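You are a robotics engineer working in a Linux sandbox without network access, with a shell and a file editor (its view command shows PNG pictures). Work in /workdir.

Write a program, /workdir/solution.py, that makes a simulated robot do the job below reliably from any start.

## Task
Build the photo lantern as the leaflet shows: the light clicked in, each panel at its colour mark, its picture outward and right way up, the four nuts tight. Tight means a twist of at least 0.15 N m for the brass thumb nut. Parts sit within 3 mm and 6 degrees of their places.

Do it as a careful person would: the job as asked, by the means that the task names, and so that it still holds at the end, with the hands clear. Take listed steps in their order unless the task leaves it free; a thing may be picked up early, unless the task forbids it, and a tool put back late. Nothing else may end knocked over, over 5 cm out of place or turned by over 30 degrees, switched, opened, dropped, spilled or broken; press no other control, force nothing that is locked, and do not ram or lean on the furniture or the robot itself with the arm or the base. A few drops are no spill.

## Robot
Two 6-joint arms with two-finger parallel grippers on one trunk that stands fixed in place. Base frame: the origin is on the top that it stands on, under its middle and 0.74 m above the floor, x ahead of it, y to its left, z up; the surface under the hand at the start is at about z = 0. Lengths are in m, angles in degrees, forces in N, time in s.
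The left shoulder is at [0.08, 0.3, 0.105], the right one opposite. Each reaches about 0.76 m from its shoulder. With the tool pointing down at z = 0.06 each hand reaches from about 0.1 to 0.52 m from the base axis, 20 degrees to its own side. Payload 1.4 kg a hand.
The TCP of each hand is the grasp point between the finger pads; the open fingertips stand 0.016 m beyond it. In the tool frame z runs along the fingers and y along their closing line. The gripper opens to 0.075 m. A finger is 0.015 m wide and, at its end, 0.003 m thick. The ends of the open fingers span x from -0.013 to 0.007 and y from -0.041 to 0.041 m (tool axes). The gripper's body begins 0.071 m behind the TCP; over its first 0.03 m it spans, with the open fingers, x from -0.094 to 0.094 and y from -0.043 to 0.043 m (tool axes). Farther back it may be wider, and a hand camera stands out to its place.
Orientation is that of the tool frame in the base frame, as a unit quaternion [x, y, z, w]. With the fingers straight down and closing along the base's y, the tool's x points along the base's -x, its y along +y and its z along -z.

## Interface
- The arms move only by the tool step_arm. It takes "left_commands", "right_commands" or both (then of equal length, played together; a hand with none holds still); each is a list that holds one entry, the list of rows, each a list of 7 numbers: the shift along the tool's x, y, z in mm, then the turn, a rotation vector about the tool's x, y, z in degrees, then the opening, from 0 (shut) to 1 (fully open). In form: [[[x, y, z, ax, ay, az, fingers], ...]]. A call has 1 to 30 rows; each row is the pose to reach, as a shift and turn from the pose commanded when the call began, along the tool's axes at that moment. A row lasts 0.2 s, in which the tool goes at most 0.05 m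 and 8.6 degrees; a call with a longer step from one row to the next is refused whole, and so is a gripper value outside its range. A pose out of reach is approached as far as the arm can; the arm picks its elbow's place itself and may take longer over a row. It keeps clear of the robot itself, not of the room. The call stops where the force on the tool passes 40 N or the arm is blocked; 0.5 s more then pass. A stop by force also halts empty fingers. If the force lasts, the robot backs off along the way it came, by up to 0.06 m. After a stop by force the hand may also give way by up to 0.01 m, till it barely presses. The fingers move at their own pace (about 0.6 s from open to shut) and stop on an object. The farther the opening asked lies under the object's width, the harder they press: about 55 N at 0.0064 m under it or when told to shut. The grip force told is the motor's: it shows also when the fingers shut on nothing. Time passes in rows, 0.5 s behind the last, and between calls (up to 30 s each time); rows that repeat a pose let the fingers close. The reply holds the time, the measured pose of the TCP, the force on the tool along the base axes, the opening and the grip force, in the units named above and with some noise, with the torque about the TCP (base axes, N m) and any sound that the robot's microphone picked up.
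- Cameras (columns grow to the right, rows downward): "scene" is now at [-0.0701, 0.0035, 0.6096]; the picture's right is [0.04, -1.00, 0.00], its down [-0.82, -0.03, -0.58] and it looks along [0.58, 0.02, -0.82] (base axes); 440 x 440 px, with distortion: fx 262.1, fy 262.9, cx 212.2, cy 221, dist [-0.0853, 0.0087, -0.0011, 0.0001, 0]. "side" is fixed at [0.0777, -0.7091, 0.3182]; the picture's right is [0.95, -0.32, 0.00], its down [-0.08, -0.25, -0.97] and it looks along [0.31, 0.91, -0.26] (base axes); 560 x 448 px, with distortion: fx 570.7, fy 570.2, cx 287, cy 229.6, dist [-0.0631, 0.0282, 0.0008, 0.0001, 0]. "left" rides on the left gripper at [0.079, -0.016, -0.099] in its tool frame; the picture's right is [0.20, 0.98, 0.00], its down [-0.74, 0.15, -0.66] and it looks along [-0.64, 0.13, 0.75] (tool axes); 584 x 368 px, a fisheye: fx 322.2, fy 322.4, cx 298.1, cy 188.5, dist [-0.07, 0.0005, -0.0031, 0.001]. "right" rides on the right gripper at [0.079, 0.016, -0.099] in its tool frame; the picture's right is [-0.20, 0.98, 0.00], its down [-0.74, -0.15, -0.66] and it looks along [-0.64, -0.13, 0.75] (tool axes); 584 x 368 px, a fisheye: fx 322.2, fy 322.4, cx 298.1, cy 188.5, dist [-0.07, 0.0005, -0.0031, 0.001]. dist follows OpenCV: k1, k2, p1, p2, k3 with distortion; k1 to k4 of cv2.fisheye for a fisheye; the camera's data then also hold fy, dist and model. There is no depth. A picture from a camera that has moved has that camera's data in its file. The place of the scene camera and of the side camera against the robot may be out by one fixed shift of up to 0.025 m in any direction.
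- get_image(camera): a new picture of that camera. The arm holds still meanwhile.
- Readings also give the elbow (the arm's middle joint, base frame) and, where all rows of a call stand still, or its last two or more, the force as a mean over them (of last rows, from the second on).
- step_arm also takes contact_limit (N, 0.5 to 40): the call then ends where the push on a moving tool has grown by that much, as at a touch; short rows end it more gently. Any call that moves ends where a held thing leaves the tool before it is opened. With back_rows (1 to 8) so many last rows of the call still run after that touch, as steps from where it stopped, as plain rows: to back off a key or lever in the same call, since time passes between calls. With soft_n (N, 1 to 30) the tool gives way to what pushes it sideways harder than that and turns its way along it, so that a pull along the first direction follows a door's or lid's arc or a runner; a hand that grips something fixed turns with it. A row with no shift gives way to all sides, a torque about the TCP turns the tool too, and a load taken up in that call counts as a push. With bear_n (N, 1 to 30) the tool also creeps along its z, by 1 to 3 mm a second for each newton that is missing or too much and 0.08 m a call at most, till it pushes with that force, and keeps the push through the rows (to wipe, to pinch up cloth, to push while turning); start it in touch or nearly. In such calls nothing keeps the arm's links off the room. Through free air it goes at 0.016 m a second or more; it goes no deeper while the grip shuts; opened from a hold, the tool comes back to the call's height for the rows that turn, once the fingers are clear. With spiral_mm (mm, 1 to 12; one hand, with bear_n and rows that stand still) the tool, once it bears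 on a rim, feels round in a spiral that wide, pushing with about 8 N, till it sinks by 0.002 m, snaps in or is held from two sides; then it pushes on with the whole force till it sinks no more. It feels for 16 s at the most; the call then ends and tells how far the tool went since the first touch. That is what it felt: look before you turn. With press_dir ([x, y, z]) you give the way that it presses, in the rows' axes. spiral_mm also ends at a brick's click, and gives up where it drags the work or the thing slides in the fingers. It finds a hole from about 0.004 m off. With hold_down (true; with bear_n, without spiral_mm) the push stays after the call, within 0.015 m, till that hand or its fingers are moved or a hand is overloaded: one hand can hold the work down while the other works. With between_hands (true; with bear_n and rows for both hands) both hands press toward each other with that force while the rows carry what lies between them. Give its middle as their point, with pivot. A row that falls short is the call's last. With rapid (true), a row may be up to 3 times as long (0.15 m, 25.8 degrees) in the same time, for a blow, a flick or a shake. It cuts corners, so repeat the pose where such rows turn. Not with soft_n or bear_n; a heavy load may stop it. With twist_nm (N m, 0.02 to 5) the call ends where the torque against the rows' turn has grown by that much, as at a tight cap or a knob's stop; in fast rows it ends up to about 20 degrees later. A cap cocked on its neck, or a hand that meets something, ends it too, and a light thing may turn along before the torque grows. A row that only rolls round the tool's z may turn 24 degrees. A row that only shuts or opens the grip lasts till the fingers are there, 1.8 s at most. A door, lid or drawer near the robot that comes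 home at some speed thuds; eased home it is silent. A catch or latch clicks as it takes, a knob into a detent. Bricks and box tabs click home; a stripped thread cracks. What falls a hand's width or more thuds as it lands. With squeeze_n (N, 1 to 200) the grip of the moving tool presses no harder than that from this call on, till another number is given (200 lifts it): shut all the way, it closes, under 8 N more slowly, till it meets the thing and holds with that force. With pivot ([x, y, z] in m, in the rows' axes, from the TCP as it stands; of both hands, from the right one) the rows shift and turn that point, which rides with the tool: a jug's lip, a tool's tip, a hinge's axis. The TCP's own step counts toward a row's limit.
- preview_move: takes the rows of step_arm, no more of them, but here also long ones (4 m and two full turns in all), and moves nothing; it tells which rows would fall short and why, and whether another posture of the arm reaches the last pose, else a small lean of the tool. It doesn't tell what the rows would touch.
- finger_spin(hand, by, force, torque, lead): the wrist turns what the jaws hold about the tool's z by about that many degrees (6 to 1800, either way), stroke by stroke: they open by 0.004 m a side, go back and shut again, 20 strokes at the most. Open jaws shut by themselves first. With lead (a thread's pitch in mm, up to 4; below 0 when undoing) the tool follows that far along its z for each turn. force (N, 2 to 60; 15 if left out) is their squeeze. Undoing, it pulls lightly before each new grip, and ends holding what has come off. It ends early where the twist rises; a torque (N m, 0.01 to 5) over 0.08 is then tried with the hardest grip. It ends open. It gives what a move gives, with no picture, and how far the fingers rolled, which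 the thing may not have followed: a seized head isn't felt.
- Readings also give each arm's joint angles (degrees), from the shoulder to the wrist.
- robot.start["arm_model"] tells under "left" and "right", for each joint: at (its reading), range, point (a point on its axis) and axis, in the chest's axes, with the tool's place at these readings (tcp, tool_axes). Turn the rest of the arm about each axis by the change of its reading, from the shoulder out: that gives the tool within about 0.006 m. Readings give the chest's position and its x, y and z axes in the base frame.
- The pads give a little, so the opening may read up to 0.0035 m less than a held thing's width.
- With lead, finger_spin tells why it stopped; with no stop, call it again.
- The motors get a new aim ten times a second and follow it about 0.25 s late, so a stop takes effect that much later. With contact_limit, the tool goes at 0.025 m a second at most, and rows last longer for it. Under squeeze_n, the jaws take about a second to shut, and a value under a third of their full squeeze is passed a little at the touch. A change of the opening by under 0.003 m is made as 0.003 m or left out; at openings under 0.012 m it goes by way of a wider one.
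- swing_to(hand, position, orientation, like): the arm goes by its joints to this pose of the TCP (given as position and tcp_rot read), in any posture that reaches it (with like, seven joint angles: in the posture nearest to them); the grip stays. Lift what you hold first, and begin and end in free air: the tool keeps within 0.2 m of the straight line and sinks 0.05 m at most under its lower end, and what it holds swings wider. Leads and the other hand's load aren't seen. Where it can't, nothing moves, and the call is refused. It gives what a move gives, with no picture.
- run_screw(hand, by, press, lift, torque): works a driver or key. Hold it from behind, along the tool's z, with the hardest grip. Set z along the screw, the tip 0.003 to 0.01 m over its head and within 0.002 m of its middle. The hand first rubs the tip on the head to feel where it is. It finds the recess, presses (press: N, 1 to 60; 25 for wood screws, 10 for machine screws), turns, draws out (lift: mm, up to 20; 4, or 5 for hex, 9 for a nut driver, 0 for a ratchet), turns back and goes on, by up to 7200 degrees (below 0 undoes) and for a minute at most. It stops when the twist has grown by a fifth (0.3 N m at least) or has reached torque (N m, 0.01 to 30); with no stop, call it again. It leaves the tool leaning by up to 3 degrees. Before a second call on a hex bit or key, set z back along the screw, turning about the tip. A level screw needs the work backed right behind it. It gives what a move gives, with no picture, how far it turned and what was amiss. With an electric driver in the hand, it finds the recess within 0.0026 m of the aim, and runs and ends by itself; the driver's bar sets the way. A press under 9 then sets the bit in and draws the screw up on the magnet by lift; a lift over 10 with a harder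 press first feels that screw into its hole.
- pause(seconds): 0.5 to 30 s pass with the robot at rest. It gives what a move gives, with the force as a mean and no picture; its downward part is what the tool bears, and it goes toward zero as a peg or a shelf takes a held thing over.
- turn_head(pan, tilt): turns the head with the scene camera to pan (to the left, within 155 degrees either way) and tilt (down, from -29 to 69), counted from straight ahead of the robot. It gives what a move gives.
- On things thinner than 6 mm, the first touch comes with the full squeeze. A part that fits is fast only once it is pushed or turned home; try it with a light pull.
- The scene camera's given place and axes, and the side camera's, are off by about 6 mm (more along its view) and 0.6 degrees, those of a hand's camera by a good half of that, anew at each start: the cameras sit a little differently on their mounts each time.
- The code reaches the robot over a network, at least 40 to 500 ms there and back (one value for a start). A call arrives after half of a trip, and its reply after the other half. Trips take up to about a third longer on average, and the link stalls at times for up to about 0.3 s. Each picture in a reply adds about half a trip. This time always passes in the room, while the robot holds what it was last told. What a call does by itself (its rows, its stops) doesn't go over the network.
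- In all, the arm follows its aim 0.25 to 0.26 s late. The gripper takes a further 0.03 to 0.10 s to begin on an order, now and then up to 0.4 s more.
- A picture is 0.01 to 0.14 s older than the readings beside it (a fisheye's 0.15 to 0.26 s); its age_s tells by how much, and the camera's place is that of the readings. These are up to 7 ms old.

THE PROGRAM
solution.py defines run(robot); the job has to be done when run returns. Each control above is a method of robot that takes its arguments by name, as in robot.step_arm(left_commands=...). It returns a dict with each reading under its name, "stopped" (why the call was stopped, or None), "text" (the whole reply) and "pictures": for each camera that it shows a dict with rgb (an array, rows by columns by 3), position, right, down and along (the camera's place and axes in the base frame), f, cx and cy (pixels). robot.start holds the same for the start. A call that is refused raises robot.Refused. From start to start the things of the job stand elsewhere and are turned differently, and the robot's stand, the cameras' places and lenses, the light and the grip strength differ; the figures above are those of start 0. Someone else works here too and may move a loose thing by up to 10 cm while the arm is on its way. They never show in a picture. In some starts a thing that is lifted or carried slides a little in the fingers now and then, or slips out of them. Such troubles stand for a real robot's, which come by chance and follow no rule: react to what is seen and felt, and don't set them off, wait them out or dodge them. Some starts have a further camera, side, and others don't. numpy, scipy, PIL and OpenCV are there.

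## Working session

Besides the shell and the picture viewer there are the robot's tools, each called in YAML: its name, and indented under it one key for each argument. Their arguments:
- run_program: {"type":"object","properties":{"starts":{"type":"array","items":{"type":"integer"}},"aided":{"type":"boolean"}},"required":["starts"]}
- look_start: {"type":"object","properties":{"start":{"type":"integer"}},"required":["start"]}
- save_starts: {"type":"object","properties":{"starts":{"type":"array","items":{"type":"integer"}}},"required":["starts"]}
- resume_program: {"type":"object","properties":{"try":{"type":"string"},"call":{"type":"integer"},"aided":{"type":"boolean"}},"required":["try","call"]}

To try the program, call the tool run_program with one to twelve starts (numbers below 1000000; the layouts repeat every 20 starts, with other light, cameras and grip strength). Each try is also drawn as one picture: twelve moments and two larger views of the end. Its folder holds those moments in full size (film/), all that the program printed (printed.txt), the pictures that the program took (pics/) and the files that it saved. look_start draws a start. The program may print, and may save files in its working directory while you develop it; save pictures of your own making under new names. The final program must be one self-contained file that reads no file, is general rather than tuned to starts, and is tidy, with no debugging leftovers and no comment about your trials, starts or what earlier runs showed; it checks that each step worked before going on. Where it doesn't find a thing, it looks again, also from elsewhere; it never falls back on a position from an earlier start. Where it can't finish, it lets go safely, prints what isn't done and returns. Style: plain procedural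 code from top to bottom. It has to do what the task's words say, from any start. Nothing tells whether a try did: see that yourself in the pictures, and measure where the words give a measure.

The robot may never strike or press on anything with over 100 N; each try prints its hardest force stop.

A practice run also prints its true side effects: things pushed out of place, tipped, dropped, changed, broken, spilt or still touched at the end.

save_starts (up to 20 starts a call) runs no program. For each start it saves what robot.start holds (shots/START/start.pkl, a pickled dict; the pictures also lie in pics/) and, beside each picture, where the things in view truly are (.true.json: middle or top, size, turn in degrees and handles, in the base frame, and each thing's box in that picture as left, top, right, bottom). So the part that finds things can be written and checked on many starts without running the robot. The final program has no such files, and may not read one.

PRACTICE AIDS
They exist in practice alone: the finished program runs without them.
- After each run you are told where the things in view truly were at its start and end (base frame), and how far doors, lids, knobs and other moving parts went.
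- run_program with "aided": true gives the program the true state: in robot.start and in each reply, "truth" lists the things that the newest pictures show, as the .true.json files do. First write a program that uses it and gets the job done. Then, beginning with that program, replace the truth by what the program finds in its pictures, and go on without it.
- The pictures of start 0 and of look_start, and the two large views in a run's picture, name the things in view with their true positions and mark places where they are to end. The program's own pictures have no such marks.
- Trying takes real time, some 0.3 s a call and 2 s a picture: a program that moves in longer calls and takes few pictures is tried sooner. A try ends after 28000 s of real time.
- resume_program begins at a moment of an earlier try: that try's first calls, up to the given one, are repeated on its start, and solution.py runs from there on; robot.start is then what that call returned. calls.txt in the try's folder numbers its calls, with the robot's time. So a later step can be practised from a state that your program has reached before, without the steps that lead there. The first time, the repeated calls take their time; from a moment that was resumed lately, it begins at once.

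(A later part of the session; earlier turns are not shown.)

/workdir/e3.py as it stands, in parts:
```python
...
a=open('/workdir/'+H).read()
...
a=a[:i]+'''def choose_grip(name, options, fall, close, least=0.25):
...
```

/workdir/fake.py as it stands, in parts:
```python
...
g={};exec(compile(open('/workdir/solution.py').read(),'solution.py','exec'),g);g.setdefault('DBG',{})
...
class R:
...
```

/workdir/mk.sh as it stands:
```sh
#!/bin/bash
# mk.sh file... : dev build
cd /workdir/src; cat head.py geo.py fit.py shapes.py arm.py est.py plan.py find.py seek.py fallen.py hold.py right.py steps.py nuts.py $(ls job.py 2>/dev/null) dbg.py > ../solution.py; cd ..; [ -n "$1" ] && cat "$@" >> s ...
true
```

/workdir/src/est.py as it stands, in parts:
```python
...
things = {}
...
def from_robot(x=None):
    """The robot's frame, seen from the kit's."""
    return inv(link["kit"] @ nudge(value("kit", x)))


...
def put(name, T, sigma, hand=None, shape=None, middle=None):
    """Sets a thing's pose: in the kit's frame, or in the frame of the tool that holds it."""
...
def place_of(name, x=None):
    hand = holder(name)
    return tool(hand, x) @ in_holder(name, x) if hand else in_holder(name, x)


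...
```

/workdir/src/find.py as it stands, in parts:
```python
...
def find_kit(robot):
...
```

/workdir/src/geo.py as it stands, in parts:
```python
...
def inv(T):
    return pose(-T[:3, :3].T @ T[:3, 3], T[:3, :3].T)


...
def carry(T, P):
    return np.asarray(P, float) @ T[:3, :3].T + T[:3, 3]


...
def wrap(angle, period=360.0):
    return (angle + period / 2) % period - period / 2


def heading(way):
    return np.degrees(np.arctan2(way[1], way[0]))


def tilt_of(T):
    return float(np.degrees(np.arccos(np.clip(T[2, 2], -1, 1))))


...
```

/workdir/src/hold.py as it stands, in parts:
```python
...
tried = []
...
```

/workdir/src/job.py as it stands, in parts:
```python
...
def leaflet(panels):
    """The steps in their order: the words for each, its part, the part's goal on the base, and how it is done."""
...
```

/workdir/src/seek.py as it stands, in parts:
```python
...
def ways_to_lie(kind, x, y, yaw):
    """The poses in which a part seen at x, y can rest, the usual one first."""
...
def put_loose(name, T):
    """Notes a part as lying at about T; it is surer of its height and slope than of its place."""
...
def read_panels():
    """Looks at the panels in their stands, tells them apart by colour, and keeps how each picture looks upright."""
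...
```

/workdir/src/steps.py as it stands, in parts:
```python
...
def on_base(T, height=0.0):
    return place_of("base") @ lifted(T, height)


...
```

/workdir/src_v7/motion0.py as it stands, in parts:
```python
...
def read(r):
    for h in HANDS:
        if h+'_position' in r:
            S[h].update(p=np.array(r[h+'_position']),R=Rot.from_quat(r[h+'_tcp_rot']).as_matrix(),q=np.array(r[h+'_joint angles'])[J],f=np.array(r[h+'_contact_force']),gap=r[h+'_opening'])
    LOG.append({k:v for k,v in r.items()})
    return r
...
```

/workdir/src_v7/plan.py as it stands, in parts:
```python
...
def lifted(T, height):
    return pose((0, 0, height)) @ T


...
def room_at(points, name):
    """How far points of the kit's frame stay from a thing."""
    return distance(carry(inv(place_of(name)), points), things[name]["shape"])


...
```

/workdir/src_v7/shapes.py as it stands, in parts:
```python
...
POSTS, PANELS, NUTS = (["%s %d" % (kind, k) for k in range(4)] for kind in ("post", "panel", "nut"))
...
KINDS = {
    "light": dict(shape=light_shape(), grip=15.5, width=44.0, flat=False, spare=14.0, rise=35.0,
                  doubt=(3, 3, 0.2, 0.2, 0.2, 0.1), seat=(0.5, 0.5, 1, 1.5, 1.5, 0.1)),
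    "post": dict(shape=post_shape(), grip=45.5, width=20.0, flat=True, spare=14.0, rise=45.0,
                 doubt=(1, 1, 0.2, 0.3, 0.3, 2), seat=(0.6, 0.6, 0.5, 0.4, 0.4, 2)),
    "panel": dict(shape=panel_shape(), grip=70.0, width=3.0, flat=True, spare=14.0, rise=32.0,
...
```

View /workdir/runs/029_start205/film.png

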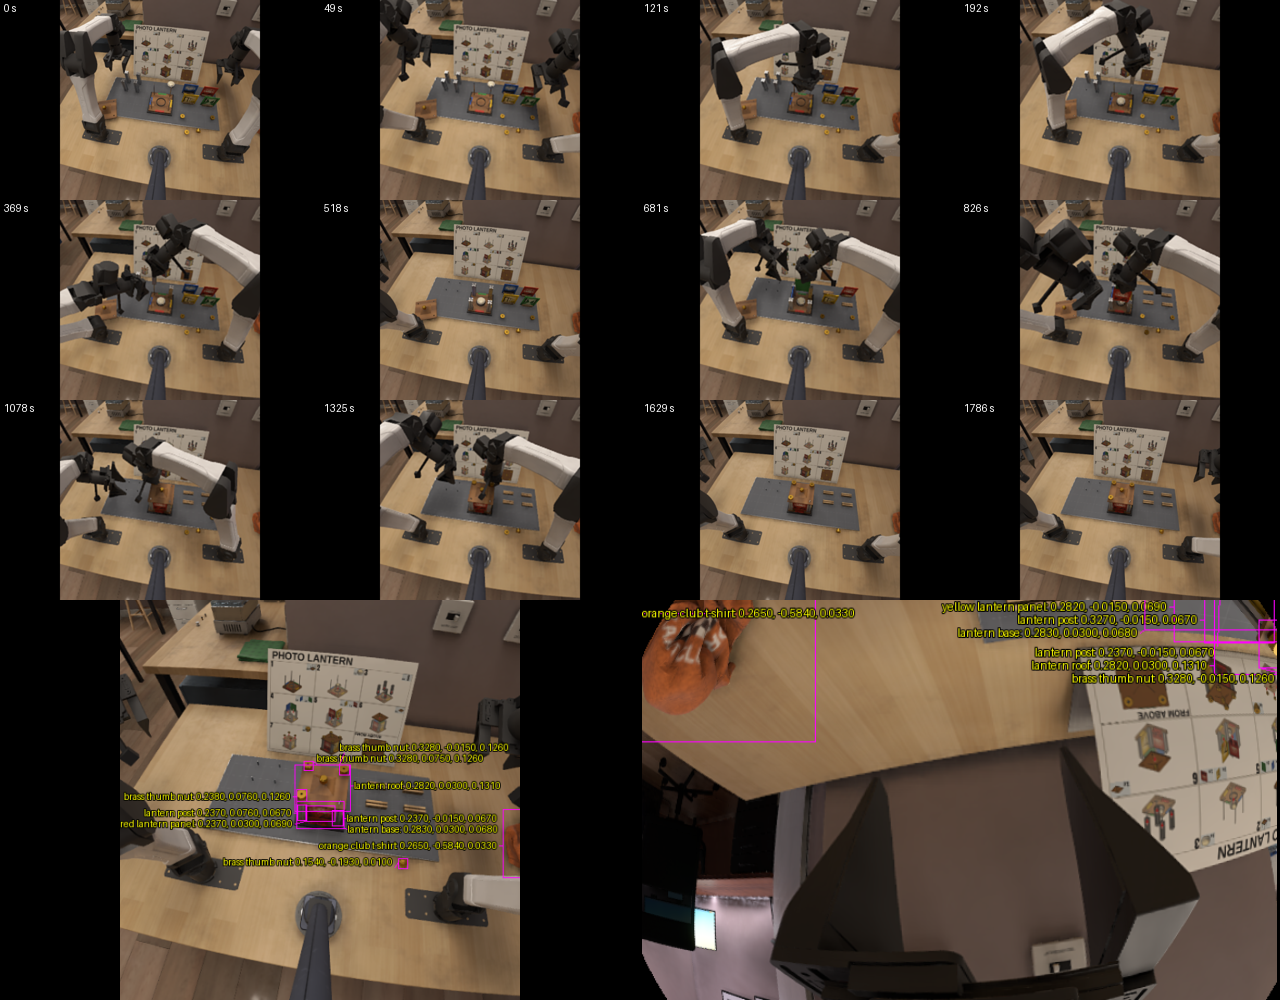

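```bash
cd /workdir && cat fake2.py; cat src/nuts.py; cat src/plan.py
```

```text
"""fake2.py layout kind n: dry runs of the step for a part that lies anyhow"""
import sys,time
src=open('/workdir/fake.py').read(); exec(src[:src.index("r=R();g['run']")])
r=R(); g['link']['robot']=r; globals().update({k:v for k,v in g.items() if k not in('pick','press','R')})
find_kit(r); loose.extend(['light','roof',*NUTS]); survey('light'); kind=sys.argv[2]; rng=np.random.default_rng(int(sys.argv[1]))
import copy; keep=copy.deepcopy((arms,belief,things,r.T,r.q,r.a))
def insp(name,poses,least=0):
    T=place_of(name); put_loose(name,min(poses,key=lambda P:-(abs if kind=='post' else float)(P[:3,2]@T[:3,2])+abs(P[2,3]-T[2,3])/99)); return True
g['inspect']=insp
td=g['touch_down']
def td2(name,goal):
    try: td(name,goal); log('  TD ok',carry(goal,things[name]['shape']['centre']).round(),round(tilt_of(goal)),round(heading(goal[:3,2])),tool(holder(name))[:3,2])
    except Failed as e: log('  TD',e,six(goal).round()); raise
g['touch_down']=td2
def stop(*a,**k): raise StopIteration
g['sink']=stop
for n in range(int(sys.argv[3])):
    c=copy.deepcopy(keep); [(d.clear(),d.update(e)) for d,e in zip((arms,belief,things,r.T,r.q,r.a),c)]; tried.clear(); open('log.txt','w')
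    _,name,goal,fit_=[s for s in leaflet({}) if kind_of(s[1] or 'x')==kind][0]
    while True:
        x,y=rng.uniform(-130,165),rng.uniform(-100,250)*(1 if kind=='post' else rng.choice([-1,1])); ways=ways_to_lie(kind,x,y,rng.uniform(0,360)); ways=[w@pose((0,0,10),rot((0,90,0)))@pose((0,0,-45.5)) for w in ways] if kind=='post' else ways; ways=[w for w in ways if tilt_of(w)>25]
        T=ways[0] if rng.random()<.3 else ways[rng.integers(len(ways))]; P=carry(T,KINDS[kind]['shape']['points'])+(0,0,.6)
        if all(room_at(P,k)>0 for k in things if k!=name): break
    if len(sys.argv)>4 and str(n) not in sys.argv[4:]: continue
    put_loose(name,T); things[name]['fallen']=kind=='post'; t=time.time()
    try: fit_(name,goal)
    except StopIteration: res='OK'
    except Failed as e: res='FAILED %s'%e
    print(sys.argv[1],carry(T,things[name]['shape']['centre']).round(),round(tilt_of(T)),round(heading(T[:3,2])),res,[l.split(name)[1].split()[0][:4]+l.split(name)[1].split()[1][0] for l in open('log.txt') if '] grip' in l],[' '.join(l.split()[3:5])[:10] for l in open('log.txt') if 'hand over' in l],'%.0fs'%(time.time()-t),flush=True)
    if len(sys.argv)>4: print(''.join(l for l in open('log.txt') if 'TD' in l or '] grip' in l))
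# ---------------------------------------------------------------- the nuts

KNURL = np.array([0, 0, 14.0])
PITCH = 0.8
# The twist (N m) that a nut is given, well over the 0.15 that it needs.
TIGHT = 0.32
LANTERN = ("board", "base", "roof", *POSTS, *PANELS)


def at_rod(rod, height, yaw, lean):
    """The tool's pose with its pads on the knurl of a nut whose foot is at this height on a rod."""
    return on_base(pose((*rod, height))) @ grip(KNURL, yaw, lean)


def widest_sweep(hand, name, rod):
    """The stances (bearing, lean) of the longest clockwise stroke that a hand can make round a rod."""
    around = {key: part for key, part in fixtures().items() if key != name}
    best = []
    for lean in (24, 30, 18, 36, 42):
        sweep = []
        for yaw in bearing(hand, rod) + np.arange(75, -76, -10):
            free = ease_at(hand, [at_rod(rod, ROOF_TOP + 2, yaw, lean)], NUT_WIDTH + 10, around, LANTERN, 0.9) > 0.9
            sweep = sweep + [(yaw, lean)] if free else []
            best = max(best, sweep, key=len)
        if len(best) > 13:
            break
    return np.array(best)


def arc(hand, rod, height, first, last, step, near):
    path = []
    for yaw, lean in np.linspace(first, last, int(np.linalg.norm(last - first) / step) + 2)[1:]:
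        near = need(hand, at_rod(rod, height, yaw, lean), near)
        path.append(near)
    return path


def stance(hand):
    """The bearing and the lean of a hand's fingers."""
    T = tool_at(hand, arms[hand]["goal"])
    ahead = np.cross(T[:3, 1], (0, 0, 1))
    return np.array([heading(ahead), np.degrees(np.arctan2(T[:3, 2] @ ahead, -T[2, 2]))])


def stroke(hand, rod, height, first, last):
    """Opens the fingers, swings them back round the rod to first, grips and turns to last."""
    here = [arms[hand]["goal"]] * 2
    now = first + wrap(stance(hand) - first)
    back = arc(hand, rod, height, now, first, 17, here[0])
    forth = arc(hand, rod, height, first, last, 14, back[-1])
    jaws = [NUT_WIDTH + 10] * (len(here + back) + 1) + [NUT_WIDTH - 4.5] * (len(forth) + 2)
    play(hand, lead_along(hand, here + back + back[-1:] * 3 + forth), jaws, rapid=True)


def firm_stroke(hand, rod, first, last, twist):
    """Turns a nut in short steps with the hardest grip; True once it resists with this twist."""
    set_jaws(hand, NUT_WIDTH + 10)
    follow(hand, arc(hand, rod, ROOF_TOP, first + wrap(stance(hand) - first), first, 7, arms[hand]["goal"]))
    set_jaws(hand, 0)
    for q in arc(hand, rod, ROOF_TOP, first, last, 5, arms[hand]["goal"]):
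        follow(hand, [q])
        log_stroke(hand, "f")  #DBG
        if arms[hand]["torque"][2] > twist:
            return True
    return False


def set_nut(name, goal):
    """Sets a nut on its rod, collar down, and starts it on the thread."""
    entry, rod = ROD_TOP - ROOF_TOP, goal[:2, 3]

    def grips_for(start):
        return [(hand, grip(KNURL, yaw, lean), pose((*rod, ROOF_TOP), turn(bearing(hand, rod) + end - yaw)))
                for lean in (24, 30, 18, 36, 42, 12) for hand in nearest_hands(start[:3, 3])
                for end in (25, 0, 55) for yaw in bearing(hand, start[:3, 3]) + ASIDE - rvec(start)[2]]

    take(name, grips_for, entry + CARRY, (*LANTERN, "room"))
    hand, goal = holder(name), things[name]["goal"]
    turned = [reach(hand, holding(name, on_base(goal) @ pose(R=turn(-angle))))[0] for angle in (30, 60)]
    bring(name, on_base(goal), entry, ["base", "roof"], turned)
    loosen("base", BASE_PLAY)
    enter(name, lambda: on_base(goal, entry), [(0, 0, 0)], (0.6, 0.6), 7, 2, ["roof"])
    height = place_of(name)[2, 3]
    path = [arms[hand]["goal"]]
    for angle in range(6, 61, 6):
        q, margin = reach(hand, holding(name, on_base(pose((*rod, height - 3), turn(-angle) @ goal[:3, :3]))), path[-1])
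        if margin < 2:
            break
        path.append(q)
    follow(hand, path)
    let_go(name, np.ones(6), 26)


def nut_height(name, hand):
    """How far a nut on its rod stands over the roof, seen by the other hand's camera."""
    loosen(name, (0.2, 0.2, 0.7, 0.2, 0.2, 0.1))
    observe([other(hand)], name, "roof")
    log("   height", (inv(place_of("roof")) @ place_of(name))[2, 3] - ROOF_PLATE)  #DBG
    return (inv(place_of("roof")) @ place_of(name))[2, 3] - ROOF_PLATE


def tighten(name, rod):
    """Runs a nut down its rod, stroke by stroke, with the hand that turns it best."""
    near = min(HANDS, key=lambda hand: np.linalg.norm(tool(hand)[:2, 3] - rod))
    sweeps = {hand: widest_sweep(hand, name, rod) for hand in HANDS}
    hand = max(HANDS, key=lambda hand: len(sweeps[hand]) + 4.5 * (hand == near))
    if len(sweeps[hand]) < 5:
        raise Failed("there is no room to turn the %s" % name)
    first, last = sweeps[hand][[0, -1]]
    if hand != near:
        rest(near)
    height = place_of(name)[2, 3]
    travel(hand, at_rod(rod, height + 24, *(first + last) / 2), NUT_WIDTH + 22)
    later = [reach(hand, at_rod(rod, ROOF_TOP, *between))[0] for between in np.linspace(first, last, 5)]
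    go_and_watch(other(hand), np.array([*rod, height + 8]), [name, "roof"], later)
    observe(HANDS, name, "roof")
    for above in (10, 0):
        glide(hand, at_rod(rod, height + above, *(first + last) / 2), 6, NUT_WIDTH + 12)
        learn_sag(hand, 0.8)
    log("sweep", hand, first, last, nut_truth())  #DBG
    drop = PITCH * (first - last)[0] / 360
    twists = []
    for _ in range(6):
        for _ in range(int(max(nut_height(name, hand), 0) / drop + 1.3)):
            stroke(hand, rod, max(place_of(name)[2, 3] - 1.5, ROOF_TOP), first, last)
            twists.append(arms[hand]["torque"][2])
            things[name]["pose"] = lifted(things[name]["pose"], -min(drop, place_of(name)[2, 3] - ROOF_TOP))
        log("   twists", np.array(twists), nut_truth())  #DBG
        if nut_height(name, hand) < 0.7 and firm_stroke(hand, rod, first, last, np.median(twists[:8]) + TIGHT):
            break
    else:
        raise Failed("the %s didn't get tight" % name)
    ease(hand)
    set_jaws(hand, NUT_WIDTH + 12)
    draw_off(hand, 24)
    if not sits(name, pose((*rod, ROOF_TOP)), 1.8):
        raise Failed("the %s isn't down on the roof" % name)
    after_tight(name)  #DBG


# ---------------------------------------------------------------- reach, clearance and routes

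def facing(yaw, lean=0.0, spin=0.0):
    """Fingers leaning from straight down toward the bearing yaw, then turned by spin about themselves."""
    return turn(yaw) @ rot((0, -lean, 0)) @ turn(spin) @ rot((0, 180, 0))


def lifted(T, height):
    return pose((0, 0, height)) @ T


def foot_of(hand):
    return carry(from_robot(), arms[hand]["points"][0])


def bearing(hand, point):
    """Bearing of a point of the kit's frame from an arm's foot."""
    return heading(np.array(point[:2]) - foot_of(hand)[:2])


def nearest_hands(point):
    return sorted(HANDS, key=lambda hand: np.linalg.norm(foot_of(hand)[:2] - point[:2]))


def reach(hand, T, near=None):
    """Joint readings that put the tool at T, and their margin to the joints' ends."""
    plain = inv(from_robot()) @ T
    if near is None:
        ahead = heading(carry(plain, (-44, 0, -170)) - arms[hand]["points"][0])
        spin = wrap(np.degrees(np.arctan2(-plain[0, 1], plain[1, 1])) - ahead)
        guess = (-SIDE_OF[hand] * ahead, 15, 85, 60, 90, SIDE_OF[hand] * spin)
        near, margin = solve(hand, lambda q: chain(hand, q)[0], plain, guess)
        if margin < -12:
            return near, margin
    return solve(hand, lambda q: tool_at(hand, q), T, near)


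def need(hand, T, near=None):
    q, margin = reach(hand, T, arms[hand]["goal"] if near is None else near)
    if margin < 0:
        raise Failed("a pose is out of the %s arm's reach" % hand)
    return q


def obstacles(hand, later=()):
    """All that an arm can run into: by name the things that it doesn't hold, by number the other arm's parts.

    The other arm counts where it is and in its later postures."""
    parts = {name: (thing["shape"], place_of(name)) for name, thing in things.items() if thing["hand"] != hand}
    arm = arms[other(hand)]
    parts.update(enumerate(part for q in (arm["q"], *later) for part in arm_parts(other(hand), q, arm["jaws"])))
    return parts


def fixtures():
    """The things that no hand holds."""
    return {name: (thing["shape"], place_of(name)) for name, thing in things.items() if not thing["hand"]}


def distance(points, shape):
    return min((points @ planes[:, :3].T + planes[:, 3]).max(1).min() for planes in shape["solids"])


def room_at(points, name):
    """How far points of the kit's frame stay from a thing."""
    return distance(carry(inv(place_of(name)), points), things[name]["shape"])


def clearance(hand, q, gap, around, close=(), load=True):
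    """How far the arm and its load stay from the obstacles, up to 30 mm; those it works on count as 7 mm farther."""
    moving = arm_parts(hand, q, gap)
    moving += [(thing["shape"], moving[0][1] @ in_holder(name))
               for name, thing in things.items() if load and thing["hand"] == hand]
    carried = np.arange(len(moving)) >= 8
    centres = np.array([carry(T, shape["centre"]) for shape, T in moving])
    radii = np.array([shape["radius"] for shape, _ in moving])
    upper_arm = carry(from_robot(), np.linspace(*chain(hand, q)[1][1:3], 8))
    least = min(30, distance(carry(inv(moving[0][1]), upper_arm), CAMERAS[hand]) - 36)
    for name, (shape, T) in around.items():
        back = inv(T)
        extra = 7 if name in close else 0 if isinstance(name, str) else -30 if shape is JOINT else -12
        local = carry(back, centres)
        bounds = np.min([(local @ planes[:, :3].T + planes[:, 3]).max(1) for planes in shape["solids"]], 0) - radii
        extra += 30 * ((name == "robot") & carried)
        for k in np.nonzero(bounds + extra < least)[0]:
            part, between = moving[k][0], back @ moving[k][1]
            least = min(least, extra[k] + distance(carry(between, part["points"]), shape),
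                        extra[k] + distance(carry(inv(between), shape["points"]), part))
    return least


def joint_path(hand, q0, q1):
    ends = difference(chain(hand, q1)[0], chain(hand, q0)[0])
    n = int(max(np.linalg.norm(ends[:3]) / 26, np.linalg.norm(ends[3:]) / 6.5, np.abs(q1 - q0).max() / 6)) + 1
    return list(np.linspace(q0, q1, n + 1)[1:])


def straight_path(hand, T, step=12.0, start=None):
    q = arms[hand]["goal"] if start is None else start
    T0 = tool_at(hand, q)
    way = difference(T, T0)
    n = int(max(np.linalg.norm(way[:3]) / step, np.linalg.norm(way[3:]) / 6)) + 1
    path = []
    for k in range(1, n + 1):
        q = need(hand, pose(T0[:3, 3] + way[:3] * k / n, rot(way[3:] * k / n) @ T0[:3, :3]), q)
        path.append(q)
    return path


def glide(hand, T, step=12.0, jaws=None):
    """To T in a straight line, by so many mm a row."""
    follow(hand, straight_path(hand, T, step), jaws)


def rest_joints(hand):
    foot = foot_of(hand)
    return reach(hand, pose((foot[0] + 235, foot[1], 250), facing(0, 28)))[0]


def raised(hand, q):
    """Postures above q and back toward the arm's foot, leaning as far forward as the wrist needs for their height."""
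    T = tool_at(hand, q)
    ahead = turn(bearing(hand, T[:3, 3]))
    found = []
    for back, height in ((0, 30), (0, 75), (0, 130), (50, 40), (90, 110)):
        for lean in (0, 10, 22, 36):
            R = ahead @ rot((0, -lean, 0)) @ ahead.T @ T[:3, :3]
            above, margin = reach(hand, pose(T[:3, 3] + ahead @ (-back, 0, height), R), q)
            if margin > 1:
                found.append(above)
                break
    return found


def draw_off(hand, rise, jaws=None):
    """Lifts a hand straight up; it leans forward where the wrist needs that."""
    T = tool(hand)
    ahead = turn(bearing(hand, T[:3, 3]))
    path = [arms[hand]["goal"]]
    lean = 0.0
    for height in np.linspace(0, rise, int(rise / 8) + 2)[1:]:
        for lean in lean + np.arange(5) * 2.0:
            R = ahead @ rot((0, -lean, 0)) @ ahead.T @ T[:3, :3]
            q, margin = reach(hand, pose(T[:3, 3] + (0, 0, height), R), path[-1])
            if margin > 0.5:
                path.append(q)
                break
    follow(hand, path[1:] or path, jaws)


def route(hand, goal, gap):
    """The shortest way to the joint angles goal, by a few postures between, that keeps clear of everything."""
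    around = obstacles(hand)
    starts, ends = [arms[hand]["goal"], *raised(hand, arms[hand]["goal"])], [goal, *raised(hand, goal)]
    nodes = starts + ends + [rest_joints(hand)]
    last, rest = len(starts), len(nodes) - 1
    limits = [(tool_at(hand, q)[:3, 3], clearance(hand, q, gap, around) - 1.5) for q in (starts[0], goal)]
    if limits[1][1] < -3:
        raise Failed("the %s arm has no room at its goal" % hand)

    @cache
    def slack_of(a, b, growth):
        """The room that is lacking from one posture to another, where more is wanted the farther from both ends."""
        slack = 0.0
        for q in np.linspace(nodes[a], nodes[b], 2 * len(joint_path(hand, nodes[a], nodes[b])) + 1)[1:]:
            point = tool_at(hand, q)[:3, 3]
            wanted = min(18, *(room + growth * np.linalg.norm(point - end) for end, room in limits))
            slack = min(slack, clearance(hand, q, gap, around) - wanted)
            if slack < -6:
                break
        return slack

    ways = [list(dict.fromkeys([0, a, *middle, b, last])) for a in range(last) for b in range(last, rest)
            for middle in ((), (rest,))]
    ways.sort(key=lambda way: sum(np.linalg.norm(nodes[a] - nodes[b]) + 4 for a, b in zip(way, way[1:])))
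    barred = []
    for (growth, least), way in product(((0.12, 0), (0.12, -3), (0.12, -6), (0.03, -3)), ways):
        legs = list(zip(way, way[1:]))
        if way not in barred and len(barred) < 10 and all(slack_of(a, b, growth) >= least for a, b in legs):
            log("   route", hand, way, growth, least)  #DBG
            path = [q for a, b in legs for q in joint_path(hand, nodes[a], nodes[b]) + [nodes[b]]]
            if not falls_short(hand, path[::-(len(path) // 30 + 1)][::-1], gap):
                return path
            barred.append(way)
    raise Failed("the %s arm found no free way" % hand)


def load_of(hand):
    return [name for name in things if holder(name) == hand]


def come_clear(hand):
    """Lifts a hand straight up for as long as it, or what it holds, is within something."""
    around = {name: part for name, part in fixtures().items() if name not in BOUNDS}
    for _ in range(6):
        if clearance(hand, arms[hand]["goal"], arms[hand]["gap"], around) < min(
                0, clearance(hand, arms[hand]["goal"], arms[hand]["gap"], {})):
            log("   come clear", hand)  #DBG
            draw_off(hand, 20)


def travel(hand, goal, jaws=None, make_way=True):
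    """Through free air to a pose or to joint angles; the other arm is parked first if it is in the way."""
    if np.ndim(goal) == 2:
        goal = need(hand, goal, reach(hand, goal)[0])
    come_clear(hand)
    gap = arms[hand]["gap"] if jaws is None else jaws
    try:
        path = route(hand, goal, gap)
    except Failed:
        if not make_way or load_of(other(hand)):
            raise
        log("   make way", hand)  #DBG
        rest(other(hand), 40, False)
        path = route(hand, goal, gap)
    follow(hand, path, jaws)
    learn_sag(hand)


def rest(hand, aside=0.0, make_way=True):
    """Parks an arm high up, swung outward by at least so many degrees."""
    q = rest_joints(hand)
    q[0] = min(q[0] - aside, arms[hand]["goal"][0]) if np.abs(arms[hand]["goal"] - q)[1:].max() < 3 else q[0] - aside
    if np.abs(arms[hand]["goal"] - q).max() > 3:
        travel(hand, q, None, make_way)


def view_pose(hand, target, R, away, below=14.0, aside=0.0):
    """Tool pose with the axes R whose camera sees target so far away, and so many degrees off its axis."""
    way = rot((below, aside, 0)) @ (0, 0, 1)
    return pose(np.array(target, float) - R @ carry(mount_of(hand), way * away), R)


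def in_view(hand, q, name):
    """The points of a thing's edges, in the kit's frame, that a hand's camera would see from the joint angles q."""
    parts = blockers_for(hand, q)
    shape, T = parts[name]
    seen = visible_pieces(link["robot"].start["pictures"][hand], shape, T, all_but(parts, name))
    return carry(tool_at(hand, q) @ mount_of(hand) @ T, seen[:, :3])


def go_and_watch(hand, target, names, later=(), distances=(170, 205, 240, 280, 330)):
    """Takes an empty hand to where its camera sees most of the named things near the point target.

    Where it can't face them, it looks past them."""
    around = obstacles(hand, later)
    yaws = bearing(hand, target) + np.array([0, 30, -30, 60, -60])
    for asides in ((0,), (-30, 30)):
        views = []
        for aside, yaw, lean in product(asides, yaws, (14, 28, 42, 55, 66)):
            for away in distances:
                q, margin = reach(hand, view_pose(hand, target, facing(yaw, lean), away, 12, aside))
                if margin < 2 or clearance(hand, q, OPEN, around) < 16:
                    continue
                offs = [np.linalg.norm(in_view(hand, q, name) - target, axis=1) for name in names]
                shown = np.array([0.5 + (1 / (1 + (off / 40) ** 2)).sum() for off in offs])
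                if len(offs[0]) >= 16:
                    views.append((-(150 / away) ** 2 * shown.prod() ** (1.5 / len(names)), yaw, lean, away, aside, q))
                break
        for view in sorted(views, key=lambda view: view[0])[:5]:
            log("   watch", hand, names, np.array(view[:5]))  #DBG
            with suppress(Failed):
                travel(hand, view[-1], OPEN, False)
                return True
    log("   NO VIEW", hand, names)  #DBG
    return False
```

```bash
cd /workdir && cat fake.py; sed -n 1,202p src/shapes.py | grep -n -A28 "^KINDS"
```

```text
"""dry run of solution.py on an arm with plain deadband and static pictures (checks reach and syntax)"""
import sys,pickle,numpy as np,os,json
g={};exec(compile(open('/workdir/solution.py').read(),'solution.py','exec'),g);g.setdefault('DBG',{})
st=pickle.load(open(f'/workdir/shots/{sys.argv[1]}/start.pkl','rb'))
os.makedirs('/tmp/f'+sys.argv[1]+'',exist_ok=True);os.chdir('/tmp/f'+sys.argv[1]+'');open('log.txt','w')
class R:
    start=st;Refused=ValueError
    def __init__(s): s.T={h:g['read_pose'](st,h) for h in g['HANDS']};s.op={h:.075 for h in s.T};s.t=0;s.w={};s.q={};s.a={};s.n=0
    def Q(s,h):
        if h not in s.q:s.q[h]=g['arms'][h]['at'].copy();s.a[h]=s.q[h].copy()
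        return s.q[h]
    def rep(s):
        r=dict(stopped=None,text='heard: snap' if g['DBG'].get('pressed') else '',time=s.t);s.n+=1
        for h in s.T:
            q=s.Q(h);T=g['chain'](h,q)[0]
            r.update({h+'_position':T[:3,3]/1000,h+'_tcp_rot':g['Rotation'].from_matrix(T[:3,:3]).as_quat(),h+'_joint angles':np.insert(q,2,0),h+'_opening':s.op[h],h+'_contact_force':[0,0,0],h+'_gripper_force':0,h+'_ft_torque':[0,0,.5*(s.n%9==0)]})
        return r
    def pause(s,**k):return s.rep()
    def preview_move(s,**k):
        assert len(list(k.values())[0][0])<=30;s.n+=1;return dict(text='every row is in reach')
    def step_arm(s,**k):
        s.fast=getattr(s,'fast',0)+bool(k.get('rapid'))
        for h in s.T:
            if h+'_commands' in k:
                s.last=h
                s.Q(h);rows=np.array(k[h+'_commands'][0]);s.t+=len(rows)*.2+.5
                for row in rows:
                    s.a[h]=g['solve'](h,lambda q:g['chain'](h,q)[0],s.T[h]@g['nudge'](row),s.a[h])[0]
                    s.q[h]=np.clip(s.q[h],s.a[h]-g['FRICTION'],s.a[h]+g['FRICTION'])
                    s.op[h]=row[6]*.075 if row[6]>0 else g['DBG'].get('width',0)/1000
                s.T[h]=s.T[h]@g['nudge'](rows[-1]);assert len(rows)<=30 and np.linalg.norm(np.diff(np.vstack([np.zeros(7),rows]),axis=0)[:,3:6],axis=1).max()<(25 if k.get('rapid') else 8.6)
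        return s.rep()
    def get_image(s,camera):
        s.n+=1;p=dict(st['pictures'][camera])
        if camera=='scene':return dict(pictures={camera:p})
        C=g['chain'](camera,s.Q(camera))[0]@g['arms'][camera]['mount']
        p.update(position=C[:3,3]/1000,right=C[:3,0],down=C[:3,1],along=C[:3,2]);return dict(pictures={camera:p})
st['truth']=json.load(open(f'/workdir/shots/{sys.argv[1]}/pics/000_scene.true.json'))['things']
b=[o for o in st['truth'] if o['name']=='lantern base'][0]['centre']
g['spot_base']=lambda p:True;g['sight']=lambda *a,**k:1.0;g['match']=lambda *a:(1.0,None);g['kit_in_scene']=lambda p:g['pose']((b[0]*1000,b[1]*1000,0));g['DBG']['fake']=True
pick=g['pick']
def p2(hand,name,G):g['DBG']['width']=g['KINDS'][name.split()[0]]['width'];return pick(hand,name,G)
pr=g['press']
def press(*a):g['DBG']['pressed']=1;return pr(*a)
g['press']=press
g['pick']=p2
sv=g['spots_in']
def spots(pic,T,f,*a):
    r=sv(pic,T,f,*a)
    if f!='nut':return r
    tr=[g['carry'](g['from_robot'](),np.array(o['centre'])*1000) for o in st['truth'] if 'nut' in o['name']]
    r=[x for x in r if min(np.hypot(*(x[:2]-t[:2])) for t in tr)<15];n=sum(k.startswith('nut') and g['place_of'](k)[2,3]>90 for k in g['things']);r.sort(key=lambda x:x[1]);return r[n:]
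g['spots_in']=spots
r=R();g['run'](r);print('time',round(r.t),'calls',r.n);print(''.join(l for l in open('log.txt') if not any(w in l for w in('survey','  [',' [ ','stroke','scene','TEXT','home','lower','arrived','sank','held at','route','fingers','calibrated')) or 'grip' in l)[-int(sys.argv[2]) if len(sys.argv)>2 else -1200:])
139:KINDS = {
140-    "light": dict(shape=light_shape(), grip=15.5, width=44.0, flat=False, spare=14.0, rise=35.0,
141-                  doubt=(3, 3, 0.2, 0.2, 0.2, 0.1), seat=(0.5, 0.5, 1, 1.5, 1.5, 0.1)),
142-    "post": dict(shape=post_shape(), grip=45.5, width=20.0, flat=True, spare=14.0, rise=45.0,
143-                 doubt=(1, 1, 0.2, 0.3, 0.3, 2), seat=(0.6, 0.6, 0.5, 0.4, 0.4, 2)),
144-    "panel": dict(shape=panel_shape(), grip=70.0, width=3.0, flat=True, spare=14.0, rise=32.0,
145-                  doubt=(1, 1.5, 0.2, 0.2, 1.5, 1), seat=(0.5, 0.6, 1, 0.2, 0.3, 0.5)),
146-    "roof": dict(shape=roof_shape(), grip=29.0, width=20.0, flat=False, spare=14.0, rise=35.0,
147-                 doubt=(2, 2, 1, 1, 1, 2), seat=(0.8, 0.8, 1, 0.5, 0.5, 0.8)),
148-    "nut": dict(shape=nut_shape(), grip=12.0, width=NUT_WIDTH, flat=False, spare=10.0, rise=30.0,
149-                doubt=(2, 2, 0.3, 0.3, 0.3, 1), seat=(0.5, 0.5, 1.5, 0.7, 0.7, 0.1))}
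150-
151-
152-def kind_of(name):
153-    return name.split()[0]
154-
155-
156-def open_fingers_shape(gap):
157-    """The silhouettes of both fingers, as a hand's own camera sees them when they are open."""
158-    shape = new_shape()
159-    for side in (1, -1):
160-        inner = [(x, side * (gap / 2 + pad), z) for z, x, pad, _ in FINGER_PROFILE[:4]]
161-        outer = [(FINGER_FRONT, side * (gap / 2 + back), z) for z, _, _, back in FINGER_PROFILE]
162-        for chain_of_points, way in ((inner, side), (outer, -side)):
163-            for a, b in zip(chain_of_points, chain_of_points[1:]):
164-                add_line(shape, a, b, (0, way, 0), ANY, 3.5)
165-        tip = (FINGER_FRONT, inner[0][1], inner[0][2])
166-        add_line(shape, tip, inner[0], (0, 0, -1), ANY, 3)
167-        add_line(shape, tip, outer[0], (0, 0, -1))
```

```bash
cd /workdir && ./mk.sh && cat > fake4.py <<'E'
"""fake4.py layout n | x y tilt yaw (robot frame): dry runs for the last nut with the lantern built"""
import sys,time
src=open('/workdir/fake.py').read(); exec(src[:src.index("r=R();g['run']")])
r=R(); g['link']['robot']=r; globals().update({k:v for k,v in g.items() if k not in('pick','press','R')})
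find_kit(r); steps=leaflet(read_panels()); rng=np.random.default_rng(int(sys.argv[1])+100)
for _,name,goal,_f in steps[:-1]: put(name,on_base(goal if name not in NUTS else lifted(goal,-3)),np.ones(6)*.3)
_,name,goal,fit_=steps[-1]
import copy; keep=copy.deepcopy((arms,belief,things,r.T,r.q,r.a))
def insp(name,poses,least=0):
    T=place_of(name); put_loose(name,min(poses,key=lambda P:-float(P[:3,2]@T[:3,2])+abs(P[2,3]-T[2,3])/99)); return True
g['inspect']=insp
def stop(*a,**k): raise StopIteration
g['sink']=stop
one=len(sys.argv)>3
for n in range(1 if one else int(sys.argv[2])):
    c=copy.deepcopy(keep); [(d.clear(),d.update(e)) for d,e in zip((arms,belief,things,r.T,r.q,r.a),c)]; tried.clear(); open('log.txt','w')
    while True:
        x,y,yaw=rng.uniform(-190,-40),rng.uniform(-360,-60),rng.uniform(0,360)
        if one: x,y=carry(from_robot(),(float(sys.argv[2]),float(sys.argv[3]),0))[:2]; yaw=float(sys.argv[5])
        ways=ways_to_lie('nut',x,y,yaw)
        if one: T=min(ways,key=lambda w:abs(tilt_of(w)-float(sys.argv[4]))+abs(wrap(heading(w[:3,2])-yaw))*(tilt_of(w)>20)); break
        T=ways[rng.integers(len(ways))]; P=carry(T,KINDS['nut']['shape']['points'])+(0,0,.6)
        if all(room_at(P,k)>0 for k in things if k!=name): break
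    put_loose(name,T); t=time.time()
    try: fit_(name,goal)
    except StopIteration: res='OK'
    except Failed as e: res='FAILED %s'%e
    print(sys.argv[1],carry(inv(from_robot())@T,things[name]['shape']['centre']).round(),round(tilt_of(T)),round(heading(T[:3,2])),res,[l.split(name)[1].split()[0][:4]+l.split(name)[1].split()[1][0] for l in open('log.txt') if '] grip' in l],'%.0fs'%(time.time()-t),flush=True)
E
grep -n -A22 "^def ways_to_lie" src/*.py | cut -d- -f3-; grep -n "^BOUNDS\|\"robot\"\|\"room\"" src/*.py | head -20; export OMP_NUM_THREADS=1; for a in "90 28" "90 -152" "52 28" "52 -152" "90 118" "90 -62" "52 118" "52 -62"; do echo $a; done | xargs -P2 -I{} sh -c "python3 fake4.py 5 154 -193 {}"
```

```text
src/seek.py:61:def ways_to_lie(kind, x, y, yaw):
    """The poses in which a part seen at x, y can rest, the usual one first."""
    lies = [pose(R=turn(yaw))]
    if kind in RESTS:
        lies += [pose((0, 0, height), turn(way) @ rot((0, slope, 0))) @ pose((0, 0, -10))
                 for slope, height in RESTS[kind] for way in range(0, 360 if slope < 180 else 1, 30)]
    levels = dict.fromkeys(ground_at(kind, x, y, margin) for margin in ((20,) if kind == "roof" else (0, 8, -8)))
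    return [pose((x, y, z)) @ lie for lie in lies for z in levels]


def put_loose(name, T):
    """Notes a part as lying at about T; it is surer of its height and slope than of its place."""
    kind = kind_of(name)
    shape = KINDS[kind]["shape"]
    middle = shape["centre"] if KINDS[kind]["flat"] else (0, 0, 5 if kind == "roof" else 10)
    x, y, _ = carry(T, middle)
    uneven = ground_at(kind, x, y, shape["radius"] / 2) != ground_at(kind, x, y, -shape["radius"] / 2)
    leaning = KINDS[kind]["flat"] and tilt_of(T) > 25 and np.abs(T[2, :3]).max() < 0.99999
    slope = 4 if uneven or leaning else 0.4
    spin = 3 if kind in ("roof", "post", "panel") else 10 if abs(T[2, 2]) < 0.8 else 0.1
    put(name, T, along_axes(T, (4, 4, slope / 2, slope, slope, spin)), None, shape, middle)


src/arm.py:31:    link["robot"] = robot
src/arm.py:112:        note_reply(link["robot"].swing_to(hand=hand, position=(T[:3, 3] / 1000).tolist(),
src/arm.py:115:    except link["robot"].Refused:
src/arm.py:132:            reply = link["robot"].step_arm(**{hand + "_commands": [rows]}, **options)
src/arm.py:133:        except link["robot"].Refused as reason:
src/arm.py:190:        text = link["robot"].preview_move(**{hand + "_commands": [rows.tolist()]})["text"]
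src/arm.py:191:    except link["robot"].Refused:
src/dbg.py:16:    return [o for o in DBG["truth"] or link["robot"].start.get("truth", []) if word in o["name"]]
src/dbg.py:41:    pickle.dump(dict(faces=faces, loose=loose, arms=arms, belief=belief, things=things, link={k: v for k, v in link.items() if k not in ("robot", "reply")}, n=DBG["n"] + DBG.get("first", 0)), open(f"cp_{tag}.pkl", "wb"))
src/dbg.py:43:    c = pickle.load(open(path, "rb")); arms.update(c["arms"]); belief.update(c["belief"]); things.update(c["things"]); link.update(c["link"]); loose[:] = c.get("loose", []); faces.update(c.get("faces", {})); link["robot"] = robot; DBG["first"] = c["n"]
src/dbg.py:46:    rec = Recorder(robot); link["robot"] = rec
src/est.py:7:BOUNDS = ("room", "robot")
src/est.py:154:        pic = dict(link["robot"].get_image(camera=hand)["pictures"][hand], hand=hand)
src/find.py:88:    good, mounted = 0, sight_fingers(dict(link["robot"].start["pictures"][hand], hand=hand))
src/find.py:122:    put("room", pose(), np.zeros(6), shape=room_shape())
src/find.py:123:    put("robot", from_robot(), np.zeros(6), shape=robot_shape())
src/find.py:136:    put("robot", from_robot(), np.zeros(6))
src/hold.py:9:GROUND = ("board", "room")
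src/nuts.py:77:    take(name, grips_for, entry + CARRY, (*LANTERN, "room"))
src/plan.py:84:        extra += 30 * ((name == "robot") & carried)Traceback (most recent call last):
  File "/workdir/fake4.py", line 25, in <module>
    try: fit_(name,goal)
         ~~~~^^^^^^^^^^^
  File "solution.py", line 2734, in set_nut
    take(name, grips_for, entry + CARRY, (*LANTERN, "room"))
    ~~~~^^^^^^^^^^^^^^^^^^^^^^^^^^^^^^^^^^^^^^^^^^^^^^^^^^^^
  File "solution.py", line 2302, in take
    hand, G, goal = choose_grip(name, grips_for(start) if tilt_of(start) < 25 else [], fall, close, least)
                    ~~~~~~~~~~~^^^^^^^^^^^^^^^^^^^^^^^^^^^^^^^^^^^^^^^^^^^^^^^^^^^^^^^^^^^^^^^^^^^^^^^^^^^
  File "solution.py", line 1959, in choose_grip
    start, around, kind = place_of(name), fixtures(), KINDS[kind_of(name)]
                                          ~~~~~~~~^^
  File "solution.py", line 1138, in fixtures
    return {name: (thing["shape"], place_of(name)) for name, thing in things.items() if not thing["hand"]}
                   ~~~~~^^^^^^^^^
KeyError: 'shape'
Traceback (most recent call last):
  File "/workdir/fake4.py", line 25, in <module>
    try: fit_(name,goal)
         ~~~~^^^^^^^^^^^
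  File "solution.py", line 2734, in set_nut
    take(name, grips_for, entry + CARRY, (*LANTERN, "room"))
    ~~~~^^^^^^^^^^^^^^^^^^^^^^^^^^^^^^^^^^^^^^^^^^^^^^^^^^^^
  File "solution.py", line 2302, in take
    hand, G, goal = choose_grip(name, grips_for(start) if tilt_of(start) < 25 else [], fall, close, least)
                    ~~~~~~~~~~~^^^^^^^^^^^^^^^^^^^^^^^^^^^^^^^^^^^^^^^^^^^^^^^^^^^^^^^^^^^^^^^^^^^^^^^^^^^
  File "solution.py", line 1959, in choose_grip
    start, around, kind = place_of(name), fixtures(), KINDS[kind_of(name)]
                                          ~~~~~~~~^^
  File "solution.py", line 1138, in fixtures
    return {name: (thing["shape"], place_of(name)) for name, thing in things.items() if not thing["hand"]}
                   ~~~~~^^^^^^^^^
KeyError: 'shape'
Traceback (most recent call last):
  File "/workdir/fake4.py", line 25, in <module>
    try: fit_(name,goal)
         ~~~~^^^^^^^^^^^
  File "solution.py", line 2734, in set_nut
    take(name, grips_for, entry + CARRY, (*LANTERN, "room"))
    ~~~~^^^^^^^^^^^^^^^^^^^^^^^^^^^^^^^^^^^^^^^^^^^^^^^^^^^^
  File "solution.py", line 2302, in take
    hand, G, goal = choose_grip(name, grips_for(start) if tilt_of(start) < 25 else [], fall, close, least)
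                    ~~~~~~~~~~~^^^^^^^^^^^^^^^^^^^^^^^^^^^^^^^^^^^^^^^^^^^^^^^^^^^^^^^^^^^^^^^^^^^^^^^^^^^
  File "solution.py", line 1959, in choose_grip
    start, around, kind = place_of(name), fixtures(), KINDS[kind_of(name)]
                                          ~~~~~~~~^^
  File "solution.py", line 1138, in fixtures
    return {name: (thing["shape"], place_of(name)) for name, thing in things.items() if not thing["hand"]}
                   ~~~~~^^^^^^^^^
KeyError: 'shape'
Traceback (most recent call last):
  File "/workdir/fake4.py", line 25, in <module>
    try: fit_(name,goal)
         ~~~~^^^^^^^^^^^
  File "solution.py", line 2734, in set_nut
    take(name, grips_for, entry + CARRY, (*LANTERN, "room"))
    ~~~~^^^^^^^^^^^^^^^^^^^^^^^^^^^^^^^^^^^^^^^^^^^^^^^^^^^^
  File "solution.py", line 2302, in take
    hand, G, goal = choose_grip(name, grips_for(start) if tilt_of(start) < 25 else [], fall, close, least)
                    ~~~~~~~~~~~^^^^^^^^^^^^^^^^^^^^^^^^^^^^^^^^^^^^^^^^^^^^^^^^^^^^^^^^^^^^^^^^^^^^^^^^^^^
  File "solution.py", line 1959, in choose_grip
    start, around, kind = place_of(name), fixtures(), KINDS[kind_of(name)]
                                          ~~~~~~~~^^
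  File "solution.py", line 1138, in fixtures
    return {name: (thing["shape"], place_of(name)) for name, thing in things.items() if not thing["hand"]}
                   ~~~~~^^^^^^^^^
KeyError: 'shape'
Traceback (most recent call last):
  File "/workdir/fake4.py", line 25, in <module>
    try: fit_(name,goal)
         ~~~~^^^^^^^^^^^
  File "solution.py", line 2734, in set_nut
    take(name, grips_for, entry + CARRY, (*LANTERN, "room"))
    ~~~~^^^^^^^^^^^^^^^^^^^^^^^^^^^^^^^^^^^^^^^^^^^^^^^^^^^^
  File "solution.py", line 2302, in take
    hand, G, goal = choose_grip(name, grips_for(start) if tilt_of(start) < 25 else [], fall, close, least)
                    ~~~~~~~~~~~^^^^^^^^^^^^^^^^^^^^^^^^^^^^^^^^^^^^^^^^^^^^^^^^^^^^^^^^^^^^^^^^^^^^^^^^^^^
  File "solution.py", line 1959, in choose_grip
    start, around, kind = place_of(name), fixtures(), KINDS[kind_of(name)]
                                          ~~~~~~~~^^
  File "solution.py", line 1138, in fixtures
    return {name: (thing["shape"], place_of(name)) for name, thing in things.items() if not thing["hand"]}
                   ~~~~~^^^^^^^^^
KeyError: 'shape'
Traceback (most recent call last):
  File "/workdir/fake4.py", line 25, in <module>
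    try: fit_(name,goal)
         ~~~~^^^^^^^^^^^
  File "solution.py", line 2734, in set_nut
    take(name, grips_for, entry + CARRY, (*LANTERN, "room"))
    ~~~~^^^^^^^^^^^^^^^^^^^^^^^^^^^^^^^^^^^^^^^^^^^^^^^^^^^^
  File "solution.py", line 2302, in take
    hand, G, goal = choose_grip(name, grips_for(start) if tilt_of(start) < 25 else [], fall, close, least)
                    ~~~~~~~~~~~^^^^^^^^^^^^^^^^^^^^^^^^^^^^^^^^^^^^^^^^^^^^^^^^^^^^^^^^^^^^^^^^^^^^^^^^^^^
  File "solution.py", line 1959, in choose_grip
    start, around, kind = place_of(name), fixtures(), KINDS[kind_of(name)]
                                          ~~~~~~~~^^
  File "solution.py", line 1138, in fixtures
    return {name: (thing["shape"], place_of(name)) for name, thing in things.items() if not thing["hand"]}
                   ~~~~~^^^^^^^^^
KeyError: 'shape'
Traceback (most recent call last):
  File "/workdir/fake4.py", line 25, in <module>
    try: fit_(name,goal)
         ~~~~^^^^^^^^^^^
  File "solution.py", line 2734, in set_nut
    take(name, grips_for, entry + CARRY, (*LANTERN, "room"))
    ~~~~^^^^^^^^^^^^^^^^^^^^^^^^^^^^^^^^^^^^^^^^^^^^^^^^^^^^
  File "solution.py", line 2302, in take
    hand, G, goal = choose_grip(name, grips_for(start) if tilt_of(start) < 25 else [], fall, close, least)
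                    ~~~~~~~~~~~^^^^^^^^^^^^^^^^^^^^^^^^^^^^^^^^^^^^^^^^^^^^^^^^^^^^^^^^^^^^^^^^^^^^^^^^^^^
  File "solution.py", line 1959, in choose_grip
    start, around, kind = place_of(name), fixtures(), KINDS[kind_of(name)]
                                          ~~~~~~~~^^
  File "solution.py", line 1138, in fixtures
    return {name: (thing["shape"], place_of(name)) for name, thing in things.items() if not thing["hand"]}
                   ~~~~~^^^^^^^^^
KeyError: 'shape'
Traceback (most recent call last):
  File "/workdir/fake4.py", line 25, in <module>
    try: fit_(name,goal)
         ~~~~^^^^^^^^^^^
  File "solution.py", line 2734, in set_nut
    take(name, grips_for, entry + CARRY, (*LANTERN, "room"))
    ~~~~^^^^^^^^^^^^^^^^^^^^^^^^^^^^^^^^^^^^^^^^^^^^^^^^^^^^
  File "solution.py", line 2302, in take
    hand, G, goal = choose_grip(name, grips_for(start) if tilt_of(start) < 25 else [], fall, close, least)
                    ~~~~~~~~~~~^^^^^^^^^^^^^^^^^^^^^^^^^^^^^^^^^^^^^^^^^^^^^^^^^^^^^^^^^^^^^^^^^^^^^^^^^^^
  File "solution.py", line 1959, in choose_grip
    start, around, kind = place_of(name), fixtures(), KINDS[kind_of(name)]
                                          ~~~~~~~~^^
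  File "solution.py", line 1138, in fixtures
    return {name: (thing["shape"], place_of(name)) for name, thing in things.items() if not thing["hand"]}
                   ~~~~~^^^^^^^^^
KeyError: 'shape'
```

```bash
cd /workdir && sed -i 's/np.ones(6)\*.3)$/np.ones(6)*.3,None,KINDS[kind_of(name)]["shape"])/' fake4.py; grep -n -B1 -A3 "^RESTS" src/seek.py; grep -n -A14 "^def robot_shape\|^def room_shape" src/*.py | cut -d- -f3-; export OMP_NUM_THREADS=1; for a in "90 28" "90 -152" "52 28" "52 -152" "90 118" "90 -62" "52 118" "52 -62"; do echo $a; done | xargs -P2 -I{} sh -c "python3 fake4.py 5 154 -193 {} 2>&1 | tail -1"
```

```text
50-# The other ways in which the round parts can rest: their slope, and the height of their middle.
51:RESTS = {"light": ((180, 14), (90, 22), (45, 22)), "nut": ((180, 7), (90, 11.4), (52.5, 10.9))}
52-
53-
54-def ground_at(kind, x, y, margin=0.0):
src/shapes.py:32:def room_shape():
    """The table, and the space that the leaflet takes behind the board."""
    shape = new_shape()
    add_block(shape, rect(0, 0, 900, 900), -30, -0.5)
    add_solid(shape, [(x, y, z) for x, z in ((174, 0), (310, 300), (480, 0)) for y in (-300, 300)])
    return shape


src/shapes.py:40:def robot_shape():
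    """In the robot's frame: the space round its feet and its mast that it keeps its hands out of."""
    shape = new_shape()
    for y, radius, height in ((300, 80, 140), (-300, 80, 140), (0, 48, 600)):
        add_block(shape, ring(60 * abs(y) / 300, y, radius, 12), 0, height)
    return shape


def base_shape(roofed=False):
    """Under the roof little is seen of it but the ends of its rods, which then get more edges."""
    shape = new_shape()
    for colour, yaw in SIDES.items():
        add_outline(shape, rect(55.4, 0, 5.45, 23.9) @ turn(yaw)[:2, :2].T, 26.3, TINTS[colour])
    add_outline(shape, rect(0, 0, 59.55, 59.55), BASE_TOP, WARM, 7, FAR)
    add_block(shape, rect(0, 0, 59.55, 59.55), MAT_TOP, BASE_TOP - 0.5)
5 [ 155. -192.   11.] 90 -150 OK ['0.86l', '0.93l', '1.0l', '1.0l', '1.0l'] 6s
5 [ 153. -194.   11.] 90 30 OK [] 7s
5 [ 153. -194.   10.] 52 30 OK ['0.89l', '1.0l', '1.0l', '1.0l'] 5s
5 [ 155. -192.   10.] 52 -150 OK [] 6s
5 [ 155. -194.   11.] 90 120 OK ['1.0r', '0.63l', '1.0l', '1.0l'] 6s
5 [ 153. -192.   11.] 90 -60 OK [] 7s
5 [ 155. -194.   10.] 52 120 OK ['0.64l', '1.0l'] 5s
5 [ 153. -192.   10.] 52 -60 OK ['0.64l', '1.0l', '1.0l', '1.0l'] 7s
```

```bash
cd /workdir && ls runs/029_start205/pics | tail -24 | tr '\n' ' '; cat > lastpics.py <<'E'
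import sys,glob,cv2,numpy as np
run,n=sys.argv[1],int(sys.argv[2]); off=int(sys.argv[3]) if len(sys.argv)>3 else 0
fs=sorted(f for f in glob.glob(f'/workdir/runs/{run}/pics/*.png'))
fs=fs[len(fs)-n-off:len(fs)-off]; ims=[]
for f in fs:
    im=cv2.imread(f); im=im if 'scene' in f else im[::-1,::-1]; im=cv2.resize(im,(584,368)).copy(); cv2.putText(im,f.split('/')[-1],(5,20),0,.6,(0,255,255),2); ims.append(im)
while len(ims)%3: ims.append(0*ims[0])
cv2.imwrite('/workdir/view/a.png',np.vstack([np.hstack(ims[i:i+3]) for i in range(0,len(ims),3)]))
E
python3 lastpics.py 029_start205 9
```

```text
934_right.json 934_right.png 940_scene.json 940_scene.png 943_right.json 943_right.png 953_right.json 953_right.png 954_right.json 954_right.png 961_right.json 961_right.png 965_right.json 965_right.png 979_scene.json 979_scene.png 982_right.json 982_right.png 989_right.json 989_right.png 996_right.json 996_right.png 999_right.json 999_right.png 
```

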